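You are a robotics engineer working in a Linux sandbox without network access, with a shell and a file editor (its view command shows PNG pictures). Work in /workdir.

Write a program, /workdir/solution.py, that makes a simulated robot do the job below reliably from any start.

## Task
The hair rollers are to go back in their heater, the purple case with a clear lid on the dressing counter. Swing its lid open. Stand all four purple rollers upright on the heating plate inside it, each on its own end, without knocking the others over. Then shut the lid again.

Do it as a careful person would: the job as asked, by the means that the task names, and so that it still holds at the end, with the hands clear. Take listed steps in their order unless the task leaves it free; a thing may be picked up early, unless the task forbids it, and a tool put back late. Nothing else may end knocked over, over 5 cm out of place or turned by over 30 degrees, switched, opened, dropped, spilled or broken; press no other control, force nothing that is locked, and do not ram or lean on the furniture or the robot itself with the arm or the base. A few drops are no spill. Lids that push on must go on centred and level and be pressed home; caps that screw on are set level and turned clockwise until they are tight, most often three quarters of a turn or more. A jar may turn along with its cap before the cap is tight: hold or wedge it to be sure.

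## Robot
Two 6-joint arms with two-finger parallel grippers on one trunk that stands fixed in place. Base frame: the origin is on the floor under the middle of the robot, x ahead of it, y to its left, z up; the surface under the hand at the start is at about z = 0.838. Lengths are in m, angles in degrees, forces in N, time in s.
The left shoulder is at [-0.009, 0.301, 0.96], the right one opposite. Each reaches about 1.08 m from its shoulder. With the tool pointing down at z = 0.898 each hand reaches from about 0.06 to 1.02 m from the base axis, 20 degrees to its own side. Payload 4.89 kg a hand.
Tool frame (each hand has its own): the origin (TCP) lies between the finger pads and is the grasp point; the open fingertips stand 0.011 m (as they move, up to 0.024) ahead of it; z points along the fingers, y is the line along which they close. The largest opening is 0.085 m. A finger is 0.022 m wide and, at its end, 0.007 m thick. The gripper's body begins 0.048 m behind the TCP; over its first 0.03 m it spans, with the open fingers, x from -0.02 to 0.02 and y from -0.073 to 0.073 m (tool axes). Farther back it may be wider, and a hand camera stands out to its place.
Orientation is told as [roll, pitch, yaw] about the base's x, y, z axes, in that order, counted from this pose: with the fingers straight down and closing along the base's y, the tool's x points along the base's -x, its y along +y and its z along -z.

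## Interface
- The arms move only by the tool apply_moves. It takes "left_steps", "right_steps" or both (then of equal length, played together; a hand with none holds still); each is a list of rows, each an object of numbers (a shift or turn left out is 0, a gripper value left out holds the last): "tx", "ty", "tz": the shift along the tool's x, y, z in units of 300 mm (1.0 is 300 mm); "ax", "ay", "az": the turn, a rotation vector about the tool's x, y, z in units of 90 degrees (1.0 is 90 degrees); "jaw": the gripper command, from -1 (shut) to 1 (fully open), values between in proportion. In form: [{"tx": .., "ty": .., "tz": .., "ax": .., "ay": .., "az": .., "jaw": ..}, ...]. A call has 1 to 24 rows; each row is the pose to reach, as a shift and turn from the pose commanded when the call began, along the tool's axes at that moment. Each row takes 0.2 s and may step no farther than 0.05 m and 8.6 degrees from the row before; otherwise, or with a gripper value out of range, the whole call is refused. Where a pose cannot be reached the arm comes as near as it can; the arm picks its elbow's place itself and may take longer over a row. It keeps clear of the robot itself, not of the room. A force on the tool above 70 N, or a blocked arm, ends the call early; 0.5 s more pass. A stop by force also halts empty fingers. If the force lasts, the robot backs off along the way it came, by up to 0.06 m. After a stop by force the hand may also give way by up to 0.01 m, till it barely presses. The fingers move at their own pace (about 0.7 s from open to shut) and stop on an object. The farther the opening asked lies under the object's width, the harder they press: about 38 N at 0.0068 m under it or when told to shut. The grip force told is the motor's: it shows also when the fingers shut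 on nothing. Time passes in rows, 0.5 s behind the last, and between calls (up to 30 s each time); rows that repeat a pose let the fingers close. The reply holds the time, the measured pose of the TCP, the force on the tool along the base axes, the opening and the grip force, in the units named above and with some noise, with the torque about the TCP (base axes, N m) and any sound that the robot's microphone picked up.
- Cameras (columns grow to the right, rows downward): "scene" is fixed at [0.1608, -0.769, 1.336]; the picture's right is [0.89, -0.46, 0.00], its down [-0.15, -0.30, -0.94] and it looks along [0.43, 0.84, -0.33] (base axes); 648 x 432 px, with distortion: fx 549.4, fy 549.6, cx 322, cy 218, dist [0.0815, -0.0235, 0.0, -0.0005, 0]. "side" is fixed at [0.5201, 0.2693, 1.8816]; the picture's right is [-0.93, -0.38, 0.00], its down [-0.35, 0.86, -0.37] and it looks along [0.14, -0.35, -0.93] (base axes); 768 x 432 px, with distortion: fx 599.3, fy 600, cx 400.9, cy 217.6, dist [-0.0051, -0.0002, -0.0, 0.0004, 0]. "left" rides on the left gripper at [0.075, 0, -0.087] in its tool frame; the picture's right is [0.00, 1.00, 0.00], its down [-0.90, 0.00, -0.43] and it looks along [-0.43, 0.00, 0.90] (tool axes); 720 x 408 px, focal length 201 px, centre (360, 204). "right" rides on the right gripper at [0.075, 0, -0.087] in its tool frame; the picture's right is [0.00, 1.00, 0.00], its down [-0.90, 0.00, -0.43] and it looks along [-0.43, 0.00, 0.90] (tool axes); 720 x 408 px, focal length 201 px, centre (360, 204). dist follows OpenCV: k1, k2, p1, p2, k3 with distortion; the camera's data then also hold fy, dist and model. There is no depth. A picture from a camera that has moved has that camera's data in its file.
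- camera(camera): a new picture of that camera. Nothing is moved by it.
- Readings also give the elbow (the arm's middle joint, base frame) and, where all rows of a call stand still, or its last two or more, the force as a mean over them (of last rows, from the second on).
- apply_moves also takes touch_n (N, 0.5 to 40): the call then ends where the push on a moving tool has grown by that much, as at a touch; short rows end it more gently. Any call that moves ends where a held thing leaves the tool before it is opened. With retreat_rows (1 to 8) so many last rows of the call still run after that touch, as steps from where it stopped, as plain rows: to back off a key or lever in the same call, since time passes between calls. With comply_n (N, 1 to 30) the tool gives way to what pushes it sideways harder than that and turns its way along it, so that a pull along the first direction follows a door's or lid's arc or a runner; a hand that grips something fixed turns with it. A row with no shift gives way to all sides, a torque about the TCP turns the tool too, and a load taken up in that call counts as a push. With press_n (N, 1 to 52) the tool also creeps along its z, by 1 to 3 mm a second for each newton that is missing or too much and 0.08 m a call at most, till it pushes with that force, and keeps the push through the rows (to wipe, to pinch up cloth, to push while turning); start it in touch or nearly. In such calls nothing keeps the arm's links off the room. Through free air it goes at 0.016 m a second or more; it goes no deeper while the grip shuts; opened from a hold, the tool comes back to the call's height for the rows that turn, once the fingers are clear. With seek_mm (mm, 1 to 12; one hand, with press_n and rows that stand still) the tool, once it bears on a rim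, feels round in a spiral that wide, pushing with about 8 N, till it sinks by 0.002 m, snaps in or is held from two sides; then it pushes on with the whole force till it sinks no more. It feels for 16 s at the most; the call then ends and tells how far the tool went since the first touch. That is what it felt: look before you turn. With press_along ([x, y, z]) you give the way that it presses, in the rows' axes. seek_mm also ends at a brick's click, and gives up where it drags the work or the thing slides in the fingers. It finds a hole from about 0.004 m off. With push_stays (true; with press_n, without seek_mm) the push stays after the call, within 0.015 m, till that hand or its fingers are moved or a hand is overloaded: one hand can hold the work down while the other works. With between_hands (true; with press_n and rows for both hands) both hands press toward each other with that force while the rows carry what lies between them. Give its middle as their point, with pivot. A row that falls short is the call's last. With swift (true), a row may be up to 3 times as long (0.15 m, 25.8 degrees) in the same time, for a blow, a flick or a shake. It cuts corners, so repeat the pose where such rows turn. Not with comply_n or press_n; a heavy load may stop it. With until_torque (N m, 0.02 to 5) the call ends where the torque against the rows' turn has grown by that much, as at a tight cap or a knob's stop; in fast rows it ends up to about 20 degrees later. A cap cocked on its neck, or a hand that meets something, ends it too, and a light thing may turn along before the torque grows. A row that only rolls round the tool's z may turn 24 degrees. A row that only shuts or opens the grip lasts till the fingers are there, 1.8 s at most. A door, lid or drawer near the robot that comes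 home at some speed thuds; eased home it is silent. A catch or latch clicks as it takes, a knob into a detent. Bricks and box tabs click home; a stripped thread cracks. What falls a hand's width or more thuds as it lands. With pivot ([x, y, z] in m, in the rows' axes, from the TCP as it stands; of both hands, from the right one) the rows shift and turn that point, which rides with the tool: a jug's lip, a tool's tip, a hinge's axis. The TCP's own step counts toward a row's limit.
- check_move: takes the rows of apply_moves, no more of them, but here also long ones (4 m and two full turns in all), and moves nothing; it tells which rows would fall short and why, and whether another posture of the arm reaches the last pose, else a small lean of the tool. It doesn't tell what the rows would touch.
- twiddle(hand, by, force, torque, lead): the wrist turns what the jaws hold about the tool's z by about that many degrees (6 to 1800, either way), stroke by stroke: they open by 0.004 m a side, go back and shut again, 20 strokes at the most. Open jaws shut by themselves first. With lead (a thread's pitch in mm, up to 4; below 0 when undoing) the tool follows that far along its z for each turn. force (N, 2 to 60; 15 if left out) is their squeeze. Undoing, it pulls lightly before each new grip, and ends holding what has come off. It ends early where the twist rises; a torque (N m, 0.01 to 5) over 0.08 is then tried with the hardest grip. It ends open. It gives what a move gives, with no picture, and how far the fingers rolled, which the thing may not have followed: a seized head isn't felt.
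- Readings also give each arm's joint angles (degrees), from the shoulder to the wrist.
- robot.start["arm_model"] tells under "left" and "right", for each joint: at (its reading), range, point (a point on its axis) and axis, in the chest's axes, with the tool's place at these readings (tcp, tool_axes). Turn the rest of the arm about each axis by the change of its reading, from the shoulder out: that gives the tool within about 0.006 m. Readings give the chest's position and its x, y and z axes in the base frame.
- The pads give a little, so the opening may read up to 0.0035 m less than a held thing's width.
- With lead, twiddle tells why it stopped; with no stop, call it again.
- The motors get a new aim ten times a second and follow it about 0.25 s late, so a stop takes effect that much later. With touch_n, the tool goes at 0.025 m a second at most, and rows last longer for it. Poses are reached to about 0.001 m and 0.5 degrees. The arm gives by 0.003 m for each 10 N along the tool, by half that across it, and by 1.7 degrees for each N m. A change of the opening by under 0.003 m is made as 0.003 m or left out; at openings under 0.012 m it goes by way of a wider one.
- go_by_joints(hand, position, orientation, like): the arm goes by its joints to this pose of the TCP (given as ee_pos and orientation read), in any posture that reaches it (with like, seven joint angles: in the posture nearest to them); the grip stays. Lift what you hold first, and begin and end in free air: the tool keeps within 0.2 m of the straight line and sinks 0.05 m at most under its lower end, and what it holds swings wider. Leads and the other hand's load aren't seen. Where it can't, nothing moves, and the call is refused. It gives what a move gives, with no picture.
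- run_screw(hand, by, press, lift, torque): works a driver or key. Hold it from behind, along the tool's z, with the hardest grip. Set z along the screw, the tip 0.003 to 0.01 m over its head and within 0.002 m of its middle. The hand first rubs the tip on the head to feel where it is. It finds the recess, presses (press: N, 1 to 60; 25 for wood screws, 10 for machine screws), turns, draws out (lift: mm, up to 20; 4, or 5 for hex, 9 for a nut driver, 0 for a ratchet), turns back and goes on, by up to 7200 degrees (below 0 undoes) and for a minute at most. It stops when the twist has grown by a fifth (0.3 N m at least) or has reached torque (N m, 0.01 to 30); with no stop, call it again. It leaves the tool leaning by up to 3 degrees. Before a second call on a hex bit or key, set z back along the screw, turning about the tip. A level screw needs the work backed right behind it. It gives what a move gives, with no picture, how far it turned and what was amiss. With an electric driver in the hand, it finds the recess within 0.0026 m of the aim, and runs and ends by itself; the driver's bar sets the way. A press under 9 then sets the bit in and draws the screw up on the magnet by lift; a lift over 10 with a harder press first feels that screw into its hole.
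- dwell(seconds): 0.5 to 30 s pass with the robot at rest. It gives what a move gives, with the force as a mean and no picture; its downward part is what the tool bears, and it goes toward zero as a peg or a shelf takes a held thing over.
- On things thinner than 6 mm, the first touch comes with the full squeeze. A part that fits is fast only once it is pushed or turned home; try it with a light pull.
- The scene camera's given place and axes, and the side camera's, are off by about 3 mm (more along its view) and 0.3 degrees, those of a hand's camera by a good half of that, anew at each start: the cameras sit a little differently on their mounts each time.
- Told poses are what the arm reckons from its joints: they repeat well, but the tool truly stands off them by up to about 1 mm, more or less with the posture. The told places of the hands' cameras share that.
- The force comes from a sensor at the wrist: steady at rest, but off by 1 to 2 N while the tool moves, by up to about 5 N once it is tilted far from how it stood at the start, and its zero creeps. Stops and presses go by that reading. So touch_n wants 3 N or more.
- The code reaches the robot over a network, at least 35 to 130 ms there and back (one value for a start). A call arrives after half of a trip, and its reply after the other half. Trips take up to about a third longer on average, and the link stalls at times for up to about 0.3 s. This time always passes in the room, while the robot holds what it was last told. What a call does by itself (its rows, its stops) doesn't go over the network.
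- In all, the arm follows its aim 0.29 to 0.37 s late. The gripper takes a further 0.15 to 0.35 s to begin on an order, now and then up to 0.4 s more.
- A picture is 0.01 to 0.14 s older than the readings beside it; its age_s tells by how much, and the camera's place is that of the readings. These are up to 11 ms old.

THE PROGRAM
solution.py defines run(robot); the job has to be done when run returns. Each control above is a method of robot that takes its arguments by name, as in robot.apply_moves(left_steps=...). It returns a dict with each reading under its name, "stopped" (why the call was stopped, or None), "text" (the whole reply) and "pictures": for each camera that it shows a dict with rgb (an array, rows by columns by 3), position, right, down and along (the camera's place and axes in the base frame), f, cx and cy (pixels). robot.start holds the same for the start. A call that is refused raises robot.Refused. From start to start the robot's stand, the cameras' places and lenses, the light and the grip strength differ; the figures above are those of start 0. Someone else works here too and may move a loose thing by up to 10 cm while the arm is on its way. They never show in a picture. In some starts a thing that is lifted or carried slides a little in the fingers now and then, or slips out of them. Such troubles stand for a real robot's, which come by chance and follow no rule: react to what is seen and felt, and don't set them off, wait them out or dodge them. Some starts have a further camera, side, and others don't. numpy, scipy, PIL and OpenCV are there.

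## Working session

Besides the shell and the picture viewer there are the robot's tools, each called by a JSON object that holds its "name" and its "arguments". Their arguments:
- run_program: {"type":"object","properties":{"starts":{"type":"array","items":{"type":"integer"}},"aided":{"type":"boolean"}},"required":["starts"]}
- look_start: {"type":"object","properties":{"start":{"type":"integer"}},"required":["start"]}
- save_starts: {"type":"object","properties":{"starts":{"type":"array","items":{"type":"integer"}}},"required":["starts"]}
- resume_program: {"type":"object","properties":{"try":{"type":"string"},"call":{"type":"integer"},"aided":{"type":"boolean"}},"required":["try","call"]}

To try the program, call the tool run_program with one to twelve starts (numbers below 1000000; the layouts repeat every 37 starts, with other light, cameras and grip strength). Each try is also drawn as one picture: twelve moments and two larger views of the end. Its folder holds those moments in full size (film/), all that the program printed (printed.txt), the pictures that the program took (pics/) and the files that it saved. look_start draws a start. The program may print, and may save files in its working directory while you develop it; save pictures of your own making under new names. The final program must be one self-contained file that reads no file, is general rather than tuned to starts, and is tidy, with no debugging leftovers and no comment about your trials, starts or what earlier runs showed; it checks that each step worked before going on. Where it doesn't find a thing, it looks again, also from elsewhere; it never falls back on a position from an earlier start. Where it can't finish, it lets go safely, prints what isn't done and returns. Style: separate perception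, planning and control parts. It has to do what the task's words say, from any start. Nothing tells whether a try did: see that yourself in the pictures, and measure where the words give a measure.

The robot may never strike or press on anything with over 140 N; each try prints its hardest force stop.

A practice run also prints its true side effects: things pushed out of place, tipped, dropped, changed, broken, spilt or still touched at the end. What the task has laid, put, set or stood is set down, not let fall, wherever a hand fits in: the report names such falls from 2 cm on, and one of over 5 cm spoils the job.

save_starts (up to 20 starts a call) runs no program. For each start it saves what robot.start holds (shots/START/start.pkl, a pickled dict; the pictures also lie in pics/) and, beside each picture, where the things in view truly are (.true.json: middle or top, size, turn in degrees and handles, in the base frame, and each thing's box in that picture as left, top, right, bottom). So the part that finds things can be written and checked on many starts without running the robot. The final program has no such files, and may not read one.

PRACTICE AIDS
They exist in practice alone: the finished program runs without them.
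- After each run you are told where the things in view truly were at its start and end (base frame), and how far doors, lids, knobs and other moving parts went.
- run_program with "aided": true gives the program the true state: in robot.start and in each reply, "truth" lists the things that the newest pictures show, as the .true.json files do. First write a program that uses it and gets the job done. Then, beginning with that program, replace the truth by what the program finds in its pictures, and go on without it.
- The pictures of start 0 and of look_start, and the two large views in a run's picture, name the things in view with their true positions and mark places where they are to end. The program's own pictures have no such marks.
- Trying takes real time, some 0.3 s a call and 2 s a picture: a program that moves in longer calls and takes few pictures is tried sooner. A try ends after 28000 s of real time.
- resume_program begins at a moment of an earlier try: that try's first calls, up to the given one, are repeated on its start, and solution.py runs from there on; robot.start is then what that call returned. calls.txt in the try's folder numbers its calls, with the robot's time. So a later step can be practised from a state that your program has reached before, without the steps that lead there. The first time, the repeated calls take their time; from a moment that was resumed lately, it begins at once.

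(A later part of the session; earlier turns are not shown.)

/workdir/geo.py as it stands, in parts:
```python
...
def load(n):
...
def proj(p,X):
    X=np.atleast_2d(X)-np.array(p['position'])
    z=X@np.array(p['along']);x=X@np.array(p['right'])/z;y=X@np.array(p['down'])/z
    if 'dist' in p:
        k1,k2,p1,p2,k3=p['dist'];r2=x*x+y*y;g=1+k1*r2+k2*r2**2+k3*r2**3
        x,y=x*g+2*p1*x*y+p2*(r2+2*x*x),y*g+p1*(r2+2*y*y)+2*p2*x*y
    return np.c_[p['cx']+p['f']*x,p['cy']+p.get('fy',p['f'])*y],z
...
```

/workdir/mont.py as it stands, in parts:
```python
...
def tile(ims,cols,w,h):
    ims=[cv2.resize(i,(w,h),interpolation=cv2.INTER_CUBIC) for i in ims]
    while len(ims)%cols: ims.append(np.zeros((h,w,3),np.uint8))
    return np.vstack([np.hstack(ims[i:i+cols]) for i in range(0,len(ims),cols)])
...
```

```bash
cd /workdir; cat geo.py mont.py m.py showlog.py t5.py; nproc; free -g; python3 -c "import cv2, scipy, numpy; print(cv2.__version__, scipy.__version__, numpy.__version__)"
```

```text
import pickle,json,glob,cv2,numpy as np
def load(n):
    s=pickle.load(open(f'/workdir/shots/{n}/start.pkl','rb'))
    th={}
    for f in glob.glob(f'/workdir/shots/{n}/pics/*.true.json'):
        for t in json.load(open(f))['things']:
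            th[(t['name'],tuple(t.get('centre',t.get('top'))))]=t
    s['things']=list(th.values())
    s['plate']=np.array([t['top'] for t in s['things'] if 'plate' in t['name']][0])
    s['rollers']=np.array([t['centre'] for t in s['things'] if t['name']=='heated roller'])
    s['off']=s['plate']-np.array([0.85,-0.07,0.873])
    return s
def proj(p,X):
    X=np.atleast_2d(X)-np.array(p['position'])
    z=X@np.array(p['along']);x=X@np.array(p['right'])/z;y=X@np.array(p['down'])/z
    if 'dist' in p:
        k1,k2,p1,p2,k3=p['dist'];r2=x*x+y*y;g=1+k1*r2+k2*r2**2+k3*r2**3
        x,y=x*g+2*p1*x*y+p2*(r2+2*x*x),y*g+p1*(r2+2*y*y)+2*p2*x*y
    return np.c_[p['cx']+p['f']*x,p['cy']+p.get('fy',p['f'])*y],z
def ray(p,uv):
    uv=np.atleast_2d(np.array(uv,float))
    K=np.array([[p['f'],0,p['cx']],[0,p.get('fy',p['f']),p['cy']],[0,0,1.]])
    xy=cv2.undistortPoints(uv[:,None,:],K,np.array(p.get('dist',np.zeros(5)),float))[:,0]
    d=xy[:,:1]*np.array(p['right'])+xy[:,1:]*np.array(p['down'])+np.array(p['along'])
    return d/np.linalg.norm(d,axis=1,keepdims=True)
def hit(p,uv,axis,val):
    d=ray(p,uv);o=np.array(p['position']);t=(val-o[axis])/d[:,axis];return o+d*t[:,None]
def line(im,p,a,b,col,sc=1):
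    P=np.linspace(a,b,60);uv,z=proj(p,P)
    ok=(z>0.03)&(np.abs(uv-[p['cx'],p['cy']]).max(1)<520)
    for i in range(len(P)-1):
        if ok[i] and ok[i+1]:
            cv2.line(im,tuple(np.round(((uv[i]+.5)*sc-.5)*16).astype(int)),tuple(np.round(((uv[i+1]+.5)*sc-.5)*16).astype(int)),col,1,cv2.LINE_AA,4)
def pic(f):
    p=json.load(open(f+'.json'))
    for k in ('position','right','down','along'): p[k]=np.array(p[k])
    p['rgb']=cv2.imread(f+'.png')[:,:,::-1].copy()
    return p
def rrect(cx,cy,hx,hy,r,z,n=6):
    P=[]
    for sx,sy,a0 in [(1,1,0),(-1,1,90),(-1,-1,180),(1,-1,270)]:
        for a in np.radians(a0+np.linspace(0,90,n)):
            P.append([cx+sx*(hx-r)+r*np.cos(a),cy+sy*(hy-r)+r*np.sin(a),z])
    return np.array(P)
def poly(im,p,P,col,sc,o=(0,0)):
    uv,z=proj(p,P)
    cv2.polylines(im,[np.round(((uv-o+.5)*sc-.5)*16).astype(np.int32)],True,col,1,cv2.LINE_AA,4)
import pickle,json,glob,os,sys,cv2
import numpy as np
def tile(ims,cols,w,h):
    ims=[cv2.resize(i,(w,h),interpolation=cv2.INTER_CUBIC) for i in ims]
    while len(ims)%cols: ims.append(np.zeros((h,w,3),np.uint8))
    return np.vstack([np.hstack(ims[i:i+cols]) for i in range(0,len(ims),cols)])
if __name__=='__main__':
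    ims=[]
    for n in [3,5,7,8,9,12,14,16,17,23,28,29]:
        s=pickle.load(open(f'shots/{n}/start.pkl','rb'))
        im=s['pictures']['scene']['rgb'][:,:,::-1].copy()
        cv2.putText(im,str(n),(5,25),0,1,(0,255,0),2)
        ims.append(im)
    cv2.imwrite('v/scenes.png',tile(ims,3,648,432))
import sys,glob,cv2,os
from mont import tile
# usage: m.py dir pattern cols scale [indices]
d,pat,cols,sc=sys.argv[1],sys.argv[2],int(sys.argv[3]),float(sys.argv[4])
fs=sorted(glob.glob(f'{d}/{pat}.png'))
if len(sys.argv)>5: fs=eval('fs['+sys.argv[5]+']')
ims=[]
for f in fs:
    im=cv2.imread(f);cv2.putText(im,os.path.basename(f)[:-4],(5,20),0,0.6,(0,255,0),2);ims.append(im)
h,w=ims[0].shape[:2]
cv2.imwrite('v/c.png',tile(ims,cols,int(w*sc),int(h*sc)))
import pickle,sys,cv2,numpy as np
from mont import tile
log=pickle.load(open(sys.argv[1]+'/log.pkl','rb'))
idx=eval(sys.argv[2]);ims=[]
for i in idx:
    im=log[i][2]['rgb'][:,:,::-1].copy();cv2.putText(im,f'{i} {log[i][0]} {log[i][1]}',(5,20),0,0.6,(0,255,0),2);ims.append(im)
cv2.imwrite('v/c.png',tile(ims,3,648,367))
from geo import *
from mont import tile
def purple(rgb):
    im=cv2.GaussianBlur(rgb.astype(np.float32),(0,0),0.8)
    lum=im.mean(2);ok=(lum>70)&(im.max(2)<245)
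    gain=np.median(lum[ok][:,None]/np.maximum(im[ok],1),axis=0)
    im=im*gain;r,g,b=im.transpose(2,0,1)
    d=im.mean(2)+20
    return ((r+b)/2-g)/d,(r-b)/d,gain,im.mean(2)
ims=[]
items=[]
for d,idx in [(1,[2,4,46]),(3,[0,16,46]),(4,[3,20,-1])]:
    log=pickle.load(open(f'runs/005_start{d}/log.pkl','rb'));items+=[log[i][2] for i in idx]
items+=[load(n)['pictures'][c] for n,c in [(29,'scene'),(8,'scene'),(7,'scene'),(11,'left'),(17,'right'),(29,'right')]]
for p in items:
    m,h,g,l=purple(p['rgb']);print(np.round(g,2),end=' ')
    a=cv2.applyColorMap(np.clip(m/0.4*255,0,255).astype(np.uint8),cv2.COLORMAP_TURBO)
    ims.append(a)
cv2.imwrite('v/c.png',tile(ims,3,600,340))
# statistics
for n in range(0,37,2):
    s=load(n)
    for c in ('right',):
        p=s['pictures'][c];m,h,g,l=purple(p['rgb'])
        def at(X):
            uv=np.round(proj(p,X)[0]).astype(int);uv=np.clip(uv,0,[719,407]);return np.round([np.median(m[uv[:,1],uv[:,0]]),np.median(h[uv[:,1],uv[:,0]])],2),int(np.median(l[uv[:,1],uv[:,0]]))
        print(n,np.round(g,2),'roller',at(s['rollers']-[0,0,0.01]),'case',at(s['off']+np.array([[0.78,y,0.88] for y in(-0.1,-0.05,-0.02)])),'ret',at(s['off']+np.array([[0.695,-0.236,0.848]])),'noise',np.round(m[100:150,200:300].std(),3),np.round(m[380:,330:390].std(),3),np.round(m[380:,330:390].mean(),3),int(l[380:,330:390].mean()))
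2
               total        used        free      shared  buff/cache   available
Mem:               3           0           2           0           0           3
Swap:              0           0           0
4.12.0 1.16.1 2.3.5
```

```bash
cd /workdir; python3 - <<'E'
import pickle
log=pickle.load(open('runs/006_start7/log.pkl','rb'))
print([(i,l[0],l[1][0]) for i,l in enumerate(log)])
print(log[0][3])
print({k:(v if k!='rgb' else v.shape) for k,v in log[0][2].items()})
print(log[0][4])
E
python3 showlog.py runs/006_start7 '[0,1,2,3,4,5,7,8,9,10,11,12]'
```

```text
[(0, 'survey', 'r'), (1, 'survey', 'l'), (2, 'tabtop', 'r'), (3, 'tabfar', 'r'), (4, 'tabnear', 'r'), (5, 'tabheld', 'r'), (6, 'open50', 'r'), (7, 'open100', 'r'), (8, 'opened', 'r'), (9, 'well', 'r'), (10, 'above', 'r'), (11, 'pre', 'r'), (12, 'held', 'r'), (13, 'carry', 'r'), (14, 'carry', 'r'), (15, 'carry', 'r'), (16, 'down', 'r'), (17, 'placed', 'r'), (18, 'above', 'r'), (19, 'pre', 'r'), (20, 'held', 'r'), (21, 'carry', 'r'), (22, 'carry', 'r'), (23, 'carry', 'r'), (24, 'down', 'r'), (25, 'placed', 'r'), (26, 'above', 'r'), (27, 'pre', 'r'), (28, 'held', 'r'), (29, 'carry', 'r'), (30, 'carry', 'r'), (31, 'carry', 'r'), (32, 'down', 'r'), (33, 'placed', 'r'), (34, 'above', 'r'), (35, 'pre', 'r'), (36, 'held', 'r'), (37, 'carry', 'r'), (38, 'carry', 'r'), (39, 'carry', 'r'), (40, 'down', 'r'), (41, 'placed', 'r'), (42, 'well', 'r'), (43, 'well', 'l'), (44, 'well', 's'), (45, 'opentab', 'r'), (46, 'tabheld', 'r'), (47, 'shut50', 'r'), (48, 'shut3', 'r'), (49, 'shut', 'r'), (50, 'tabnear', 'r'), (51, 'end', 'r')]
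[{'name': 'heated roller set lid', 'centre': [0.799, -0.02, 0.952], 'handles': [[0.72, -0.02, 0.918]], 'moves': 'turns', 'axis': [0.0, 1.0, 0.0], 'pivot': [0.872, -0.02, 0.914], 'now': -0.0, 'shut_open': [0.0, 105.0]}, {'name': 'heated roller', 'centre': [0.465, 0.131, 0.87], 'size': [0.03, 0.03, 0.064], 'yaw': -90.0, 'tilt': 0, 'foot_top_z': [0.838, 0.902]}, {'name': "roller set's heating plate", 'top': [0.8, -0.02, 0.873], 'size': [0.216, 0.11], 'yaw': -90.0}, {'name': 'heated roller', 'centre': [0.465, 0.031, 0.87], 'size': [0.03, 0.03, 0.064], 'yaw': -90.0, 'tilt': 0, 'foot_top_z': [0.838, 0.902]}, {'name': 'heated roller', 'centre': [0.465, -0.069, 0.87], 'size': [0.03, 0.03, 0.064], 'yaw': -90.0, 'tilt': 0, 'foot_top_z': [0.838, 0.902]}, {'name': 'heated roller', 'centre': [0.405, -0.149, 0.87], 'size': [0.03, 0.03, 0.064], 'yaw': -90.0, 'tilt': 0, 'foot_top_z': [0.838, 0.902]}, {'name': 'heated roller set switch', 'centre': [0.726, -0.095, 0.873], 'handles': [[0.721, -0.095, 0.881]], 'moves': 'turns', 'axis': [0.0, 1.0, 0.0], 'pivot': [0.73, -0.095, 0.874], 'now': -0.0, 'shut_open': [0.0, 14.0]}, {'name': 'silver bangle', 'centre': [0.58, -0.12, 0.842], 'size': [0.074, 0.074, 0.011], 'yaw': -90.0, 'tilt': 0, 'foot_top_z': [0.836, 0.848]}, {'name': 'make-up brush', 'centre': [0.624, 0.115, 0.849], 'size': [0.026, 0.163, 0.022], 'yaw': -90.0, 'tilt': 0, 'foot_top_z': [0.838, 0.86]}, {'name': 'steamer nozzle', 'centre': [0.696, -0.3, 1.003], 'handles': [[0.695, -0.3, 1.003]], 'moves': 'turns', 'axis': [0.0, 1.0, 0.0], 'pivot': [0.725, -0.3, 1.003], 'now': -0.0, 'shut_open': [0.0, 30.0]}, {'name': 'heated roller set', 'centre': [0.8, -0.02, 0.875], 'size': [0.25, 0.14, 0.075], 'yaw': -90.0, 'tilt': 0, 'foot_top_z': [0.838, 0.913]}, {'name': 'dental retainer', 'centre':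 [0.641, -0.186, 0.844], 'size': [0.062, 0.052, 0.012], 'yaw': -70.0, 'tilt': 0, 'foot_top_z': [0.838, 0.85]}, {'name': 'UV steriliser lid', 'centre': [0.599, 0.27, 0.905], 'handles': [[0.535, 0.27, 0.903]], 'moves': 'turns', 'axis': [0.0, 1.0, 0.0], 'pivot': [0.657, 0.27, 0.899], 'now': -0.0, 'shut_open': [0.0, 105.0]}, {'name': 'UV steriliser start button', 'centre': [0.543, 0.2, 0.868], 'handles': [[0.542, 0.2, 0.868]], 'moves': 'slides', 'axis': [1.0, 0.0, 0.0], 'now': -0.0, 'shut_open': [0.0, 0.002]}, {'name': 'foot cream tube', 'centre': [0.914, 0.038, 1.319], 'size': [0.048, 0.033, 0.138], 'yaw': -91.0, 'tilt': 0, 'foot_top_z': [1.25, 1.388]}, {'name': 'facial steamer power button', 'centre': [0.721, -0.3, 0.928], 'handles': [[0.719, -0.3, 0.928]], 'moves': 'slides', 'axis': [1.0, 0.0, 0.0], 'now': -0.0, 'shut_open': [0.0, 0.002]}]
{'position': array([ 0.5461, -0.0197,  1.2072]), 'right': array([3.0e-04, 1.0e+00, 2.3e-03]), 'down': array([ 0.9028, -0.0013,  0.43  ]), 'along': array([ 0.43  ,  0.0019, -0.9028]), 'f': 201.2, 'cx': 360.0, 'cy': 204.0, 'age_s': 0.038, 'rgb': (408, 720, 3)}
{'stopped': None, 'text': "clock: 5.4\nleft_ee_pos: [0.4999, 0.3401, 1.2198]\nleft_orientation: [0.0, 0.1, -30.0]\nleft_force: [-0.4, 0.4, -0.9]\nleft_ft_torque: [-0.06, -0.06, 0.01]\nleft_opening: 0.0853\nleft_finger_force: 0.1\nleft_joint angles: [-7.1, -7.7, 0.0, 85.8, 78.1, 90.1, -37.1]\nleft_elbow: [0.0049, 0.4059, 1.381]\nright_ee_pos: [0.6202, -0.0205, 1.1206]\nright_orientation: [0.2, 0.1, 0.0]\nright_force: [-1.0, -0.5, 0.4]\nright_ft_torque: [0.07, -0.15, 0.0]\nright_opening: 0.0853\nright_finger_force: 0.0\nright_joint angles: [24.2, 25.5, 0.0, 61.7, 87.2, 89.8, 24.2]\nright_elbow: [0.224, -0.338, 1.3429]\nright joints allow a turn about the tool's z of: [150.0, -200.0]\nchest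 position: [-0.0001, -0.0002, 0.9601]\nchest axes: [[1.0, 0.0001, 0.0], [-0.0001, 1.0, 0.0], [0.0, 0.0, 1.0]]", 'clock': 5.4, 'left_ee_pos': [0.4999, 0.3401, 1.2198], 'left_orientation': [0.0, 0.1, -30.0], 'left_force': [-0.4, 0.4, -0.9], 'left_ft_torque': [-0.06, -0.06, 0.01], 'left_opening': 0.0853, 'left_finger_force': 0.1, 'left_joint angles': [-7.1, -7.7, 0.0, 85.8, 78.1, 90.1, -37.1], 'left_elbow': [0.0049, 0.4059, 1.381], 'right_ee_pos': [0.6202, -0.0205, 1.1206], 'right_orientation': [0.2, 0.1, 0.0], 'right_force': [-1.0, -0.5, 0.4], 'right_ft_torque': [0.07, -0.15, 0.0], 'right_opening': 0.0853, 'right_finger_force': 0.0, 'right_joint angles': [24.2, 25.5, 0.0, 61.7, 87.2, 89.8, 24.2], 'right_elbow': [0.224, -0.338, 1.3429], "right joints allow a turn about the tool's z of": [150.0, -200.0], 'chest position': [-0.0001, -0.0002, 0.9601], 'chest axes': [[1.0, 0.0001, 0.0], [-0.0001, 1.0, 0.0], [0.0, 0.0, 1.0]]}
```

View /workdir/v/c.png

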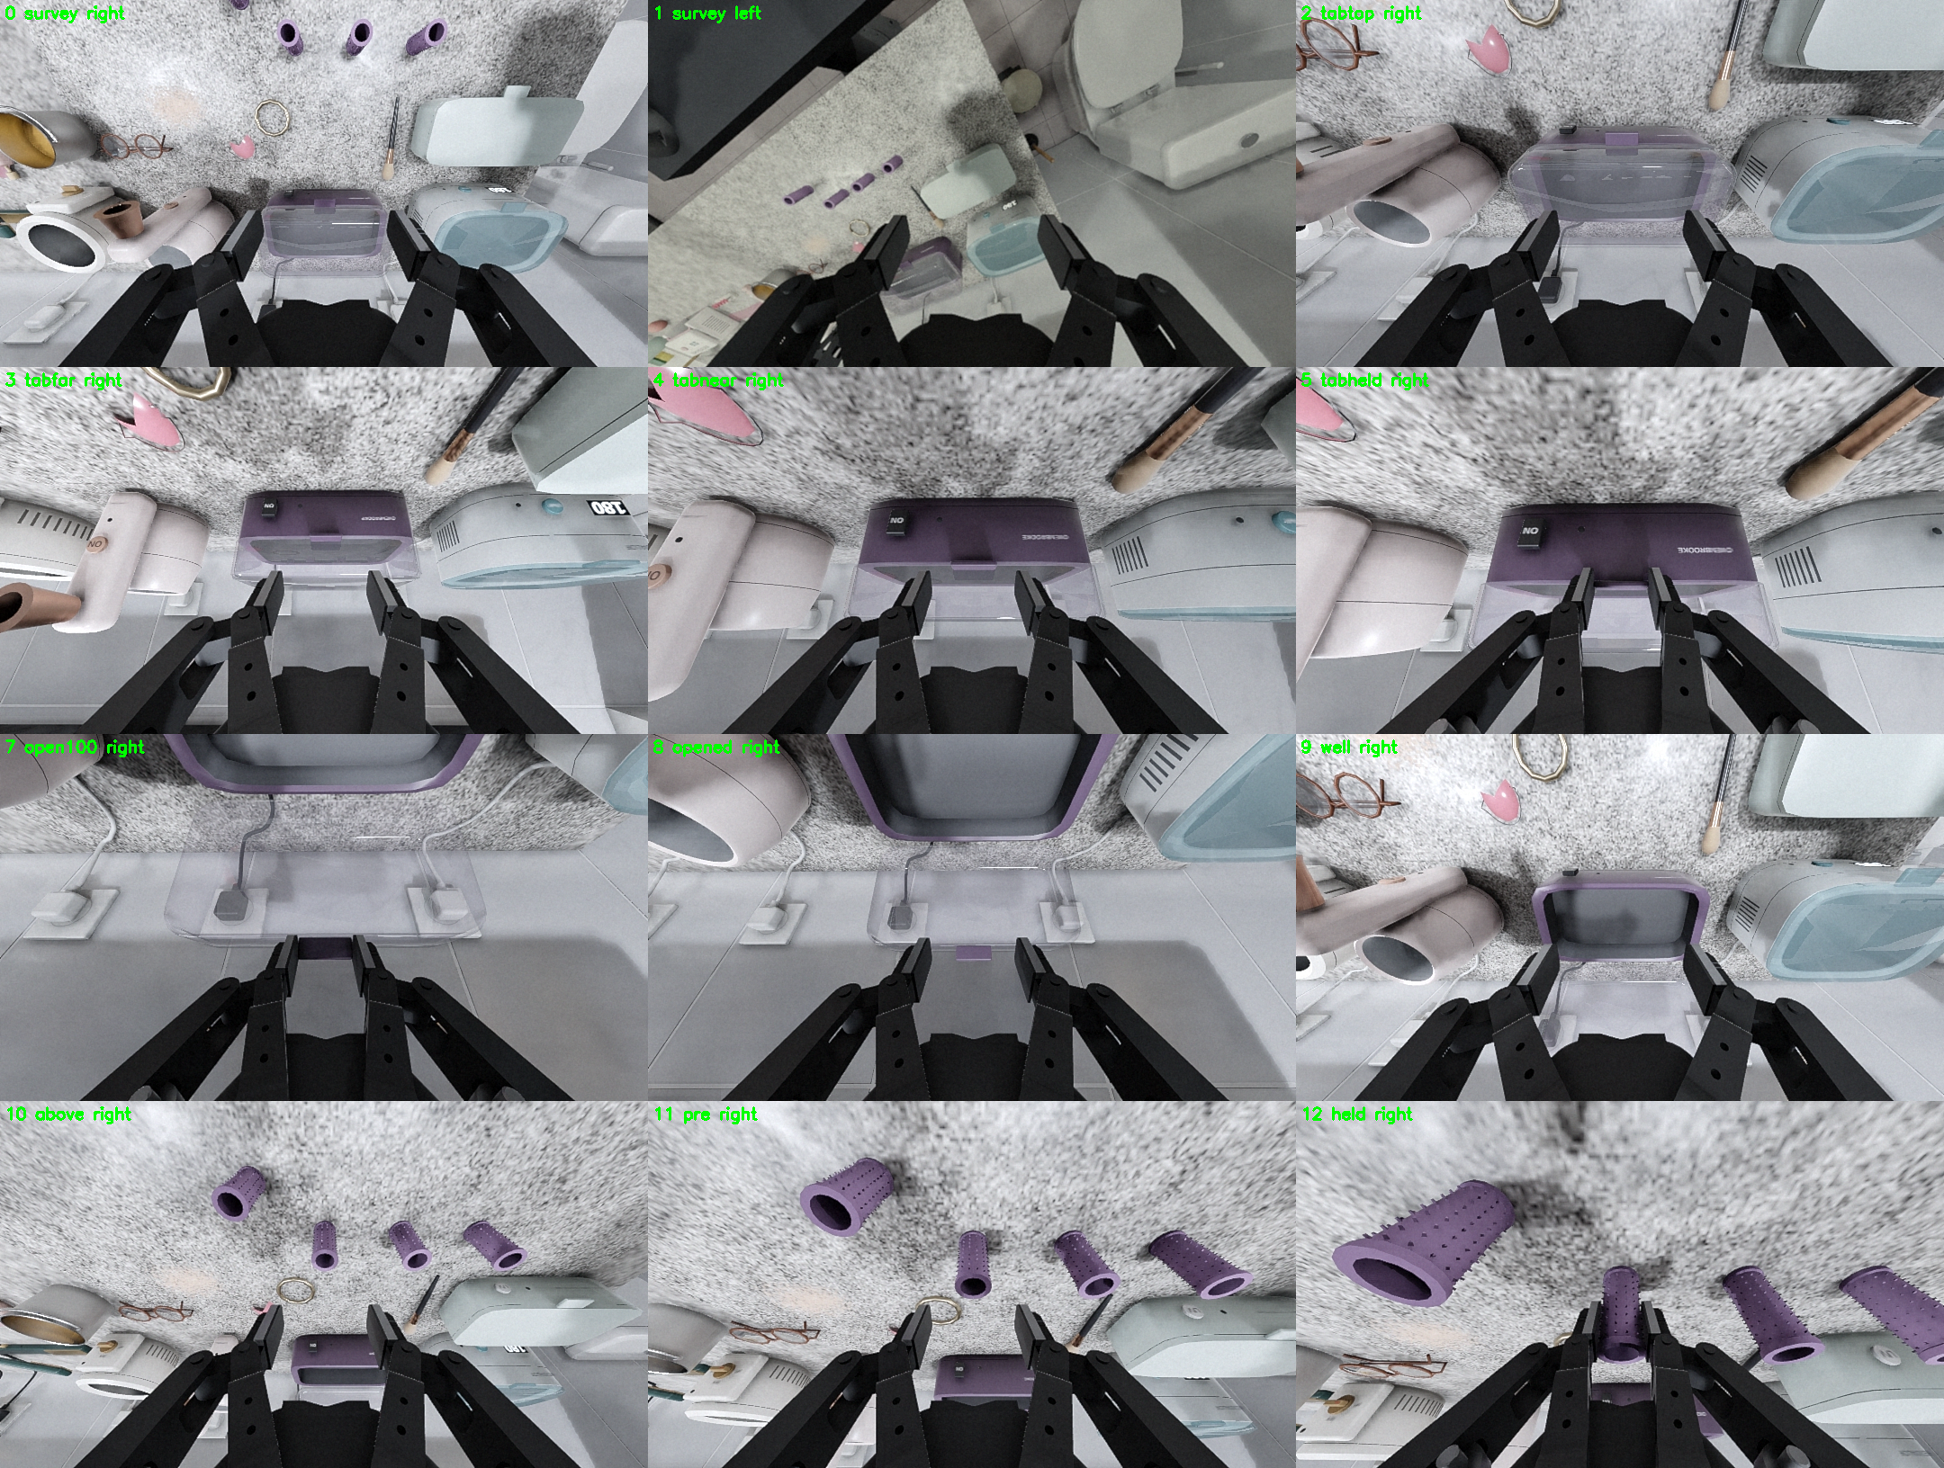

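```bash
cd /workdir; cat > data.py <<'E'
import pickle,glob,numpy as np
RUNS=sorted(glob.glob('/workdir/runs/005_*')+glob.glob('/workdir/runs/006_*'),key=lambda s:int(s.split('start')[1]))
def logs(sel=None):
    for r in RUNS:
        n=int(r.split('start')[1])
        if sel is None or n in sel: yield n,pickle.load(open(r+'/log.pkl','rb'))
def get(truth,name): return [t for t in truth if t['name']==name]
E
cat > t6.py <<'E'
from data import *
import cv2,sys
from mont import tile
def maps(rgb):
    im=cv2.GaussianBlur(rgb.astype(np.float32),(0,0),0.9)
    s=im[::4,::4];lum=s.mean(2);ok=(lum>70)&(s.max(2)<245)
    gain=np.median(lum[ok][:,None]/np.maximum(s[ok],1),axis=0)
    im=im*gain;r,g,b=im.transpose(2,0,1)
    d=im.mean(2)+20
    return ((r+b)/2-g)/d,(r-b)/d,im.mean(2),gain
if __name__=='__main__':
    ims=[]
    for n,log in logs(eval(sys.argv[1])):
        for tag in sys.argv[2].split(','):
            k=-1 if tag.endswith('-') else 0
            l=[l for l in log if l[0]==tag.rstrip('-') and l[1]==log[0][1]][k]
            m,h,lum,g=maps(l[2]['rgb']);print(n,tag,g.round(2))
            a=cv2.applyColorMap(np.clip(m/0.3*255,0,255).astype(np.uint8),cv2.COLORMAP_TURBO)
            ims+=[l[2]['rgb'][60:320,180:540,::-1],a[60:320,180:540]]
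    cv2.imwrite('v/c.png',tile(ims,4,468,338))
E
python3 t6.py '[3,9]' tabtop,tabfar,well-,end
```

```text
3 tabtop [0.97 1.   1.03]
3 tabfar [0.96 1.   1.04]
3 well- [0.97 1.   1.03]
3 end [0.97 1.   1.03]
9 tabtop [1.01 1.   1.  ]
9 tabfar [1. 1. 1.]
9 well- [1.01 1.   1.  ]
9 end [1. 1. 1.]
```

View /workdir/v/c.png

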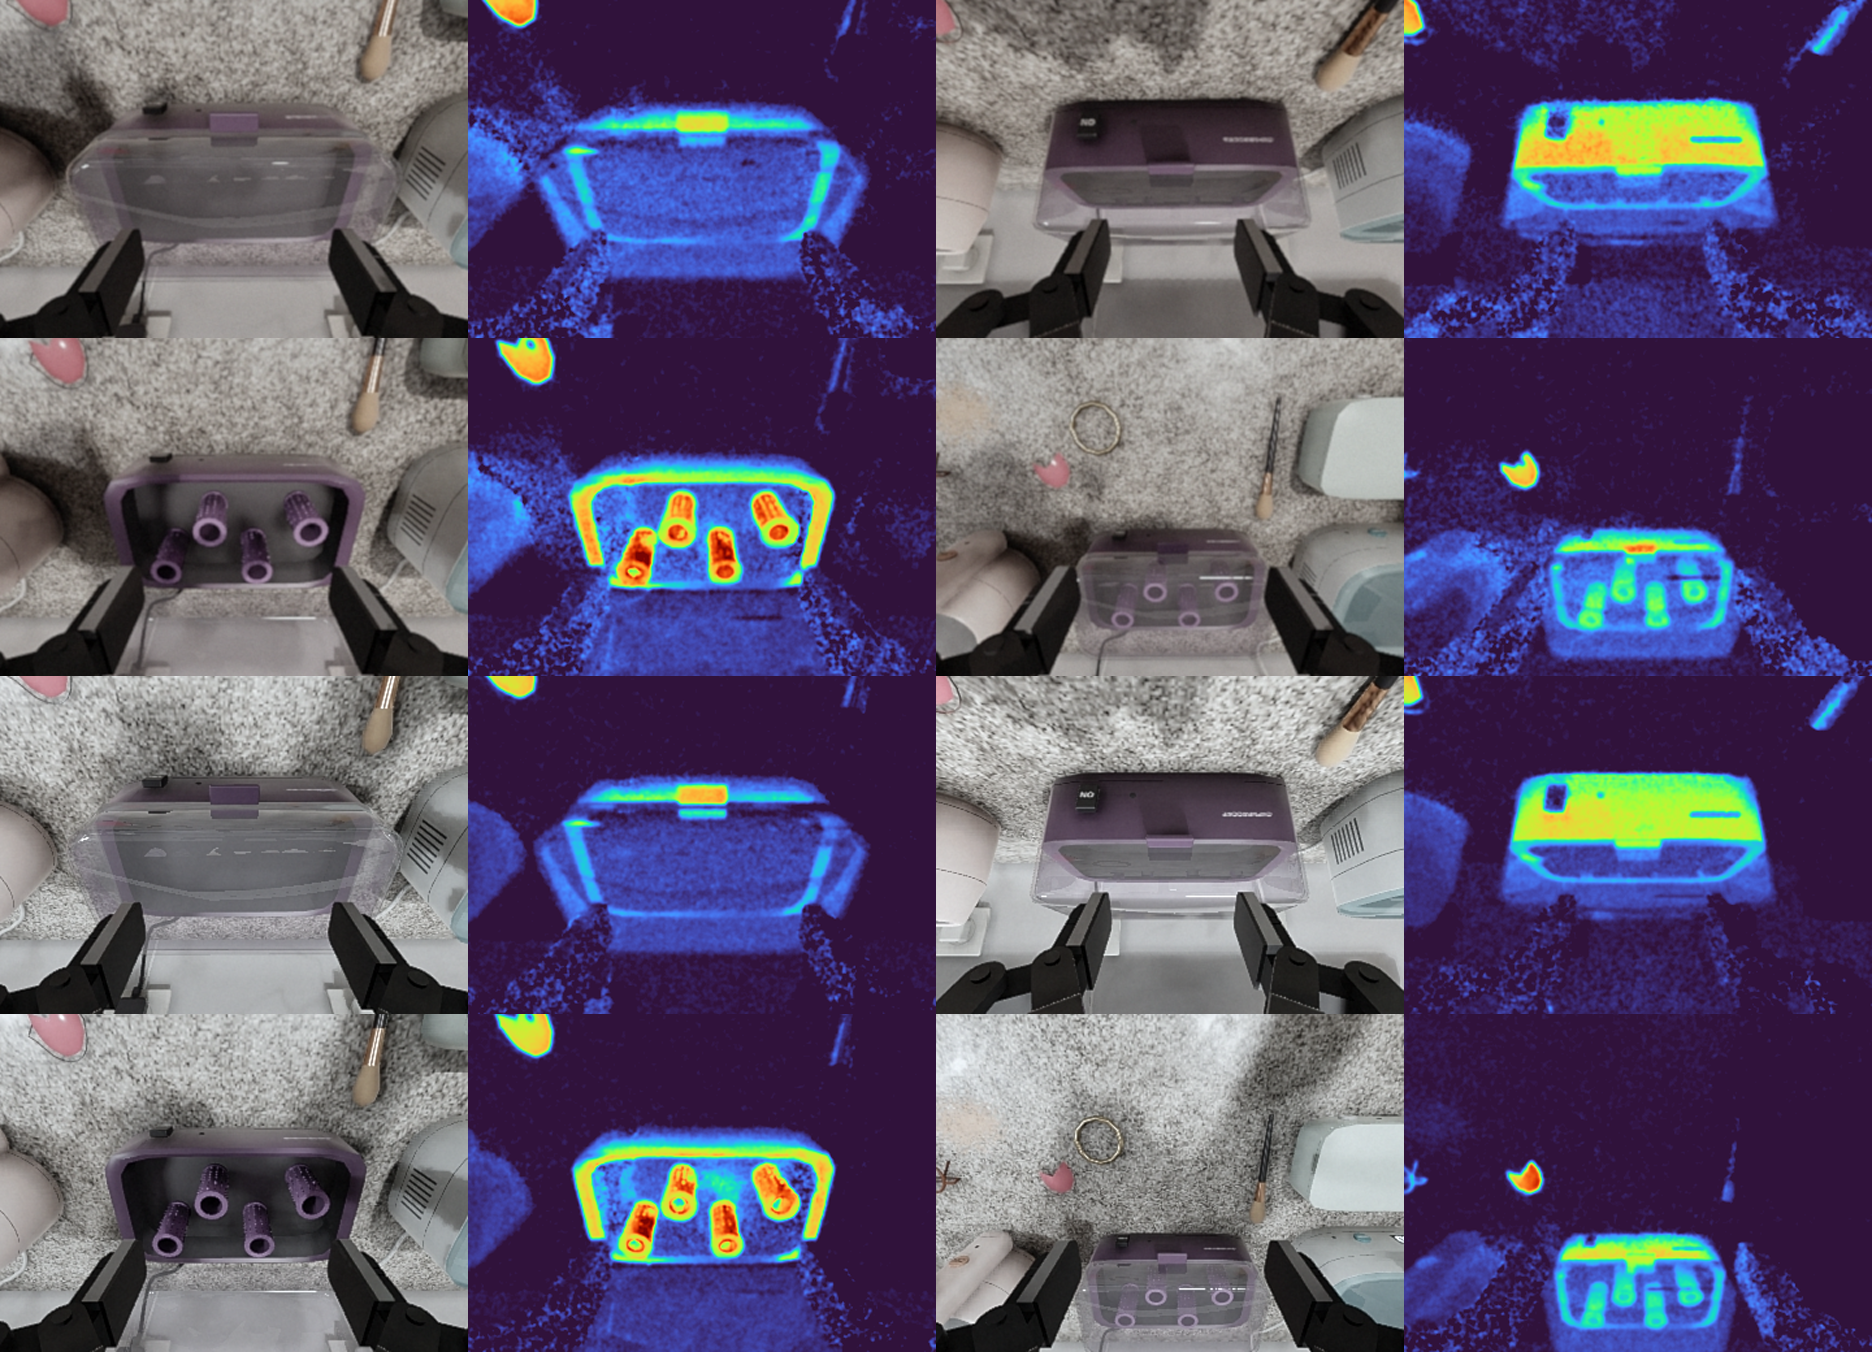

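```bash
cd /workdir; mkdir -p src; cat > t7.py <<'E'
from data import *
from geo import proj
import cv2,sys,itertools
from mont import tile
from scipy.spatial.transform import Rotation as Rot
def ext(w):
    s=-0.0924+w/2/0.05715
    return 0.024-0.05715*(0.9957-np.sqrt(1-s*s))
def box(x,y,z): return np.array(list(itertools.product(x,y,z)))
def parts(w):
    e=ext(w);h=w/2;out=[]
    for s in (1,-1):
        out.append(np.vstack([box((-.011,.011),(s*h,s*(h+.008)),(e,e-.038)),box((-.011,.011),(s*(h+.013),),(e-.038,))]))
        out.append(np.vstack([box((-.02,.02),(s*(h),s*(h+.018)),(e-.036,)),box((-.02,.02),(s*0.004,s*(0.05+h*.6)),(-.052,-.085))]))
    out.append(box((-.03,.034),(-.04,.04),(-.062,-.085)))
    return out
ims=[]
for n,log in logs([7,9]):
  for i in [0,4,5,12,17,14]:
    tag,c,p,t,r=log[i]
    R=Rot.from_euler('xyz',r[c+'_orientation'],degrees=True).as_matrix()@np.diag([-1,1,-1]);o=np.array(r[c+'_ee_pos'])
    im=(255*(p['rgb'][:,:,::-1]/255.)**0.6).astype(np.uint8).copy()
    for P in parts(r[c+'_opening']):
        uv,z=proj(p,P@R.T+o);cv2.polylines(im,[cv2.convexHull(np.round(uv).astype(np.int32))],True,(0,255,0),1)
    ims.append(im[150:,40:680])
cv2.imwrite('v/c.png',tile(ims,3,640,258))
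E
python3 t7.py
```

```text
(no output)
```

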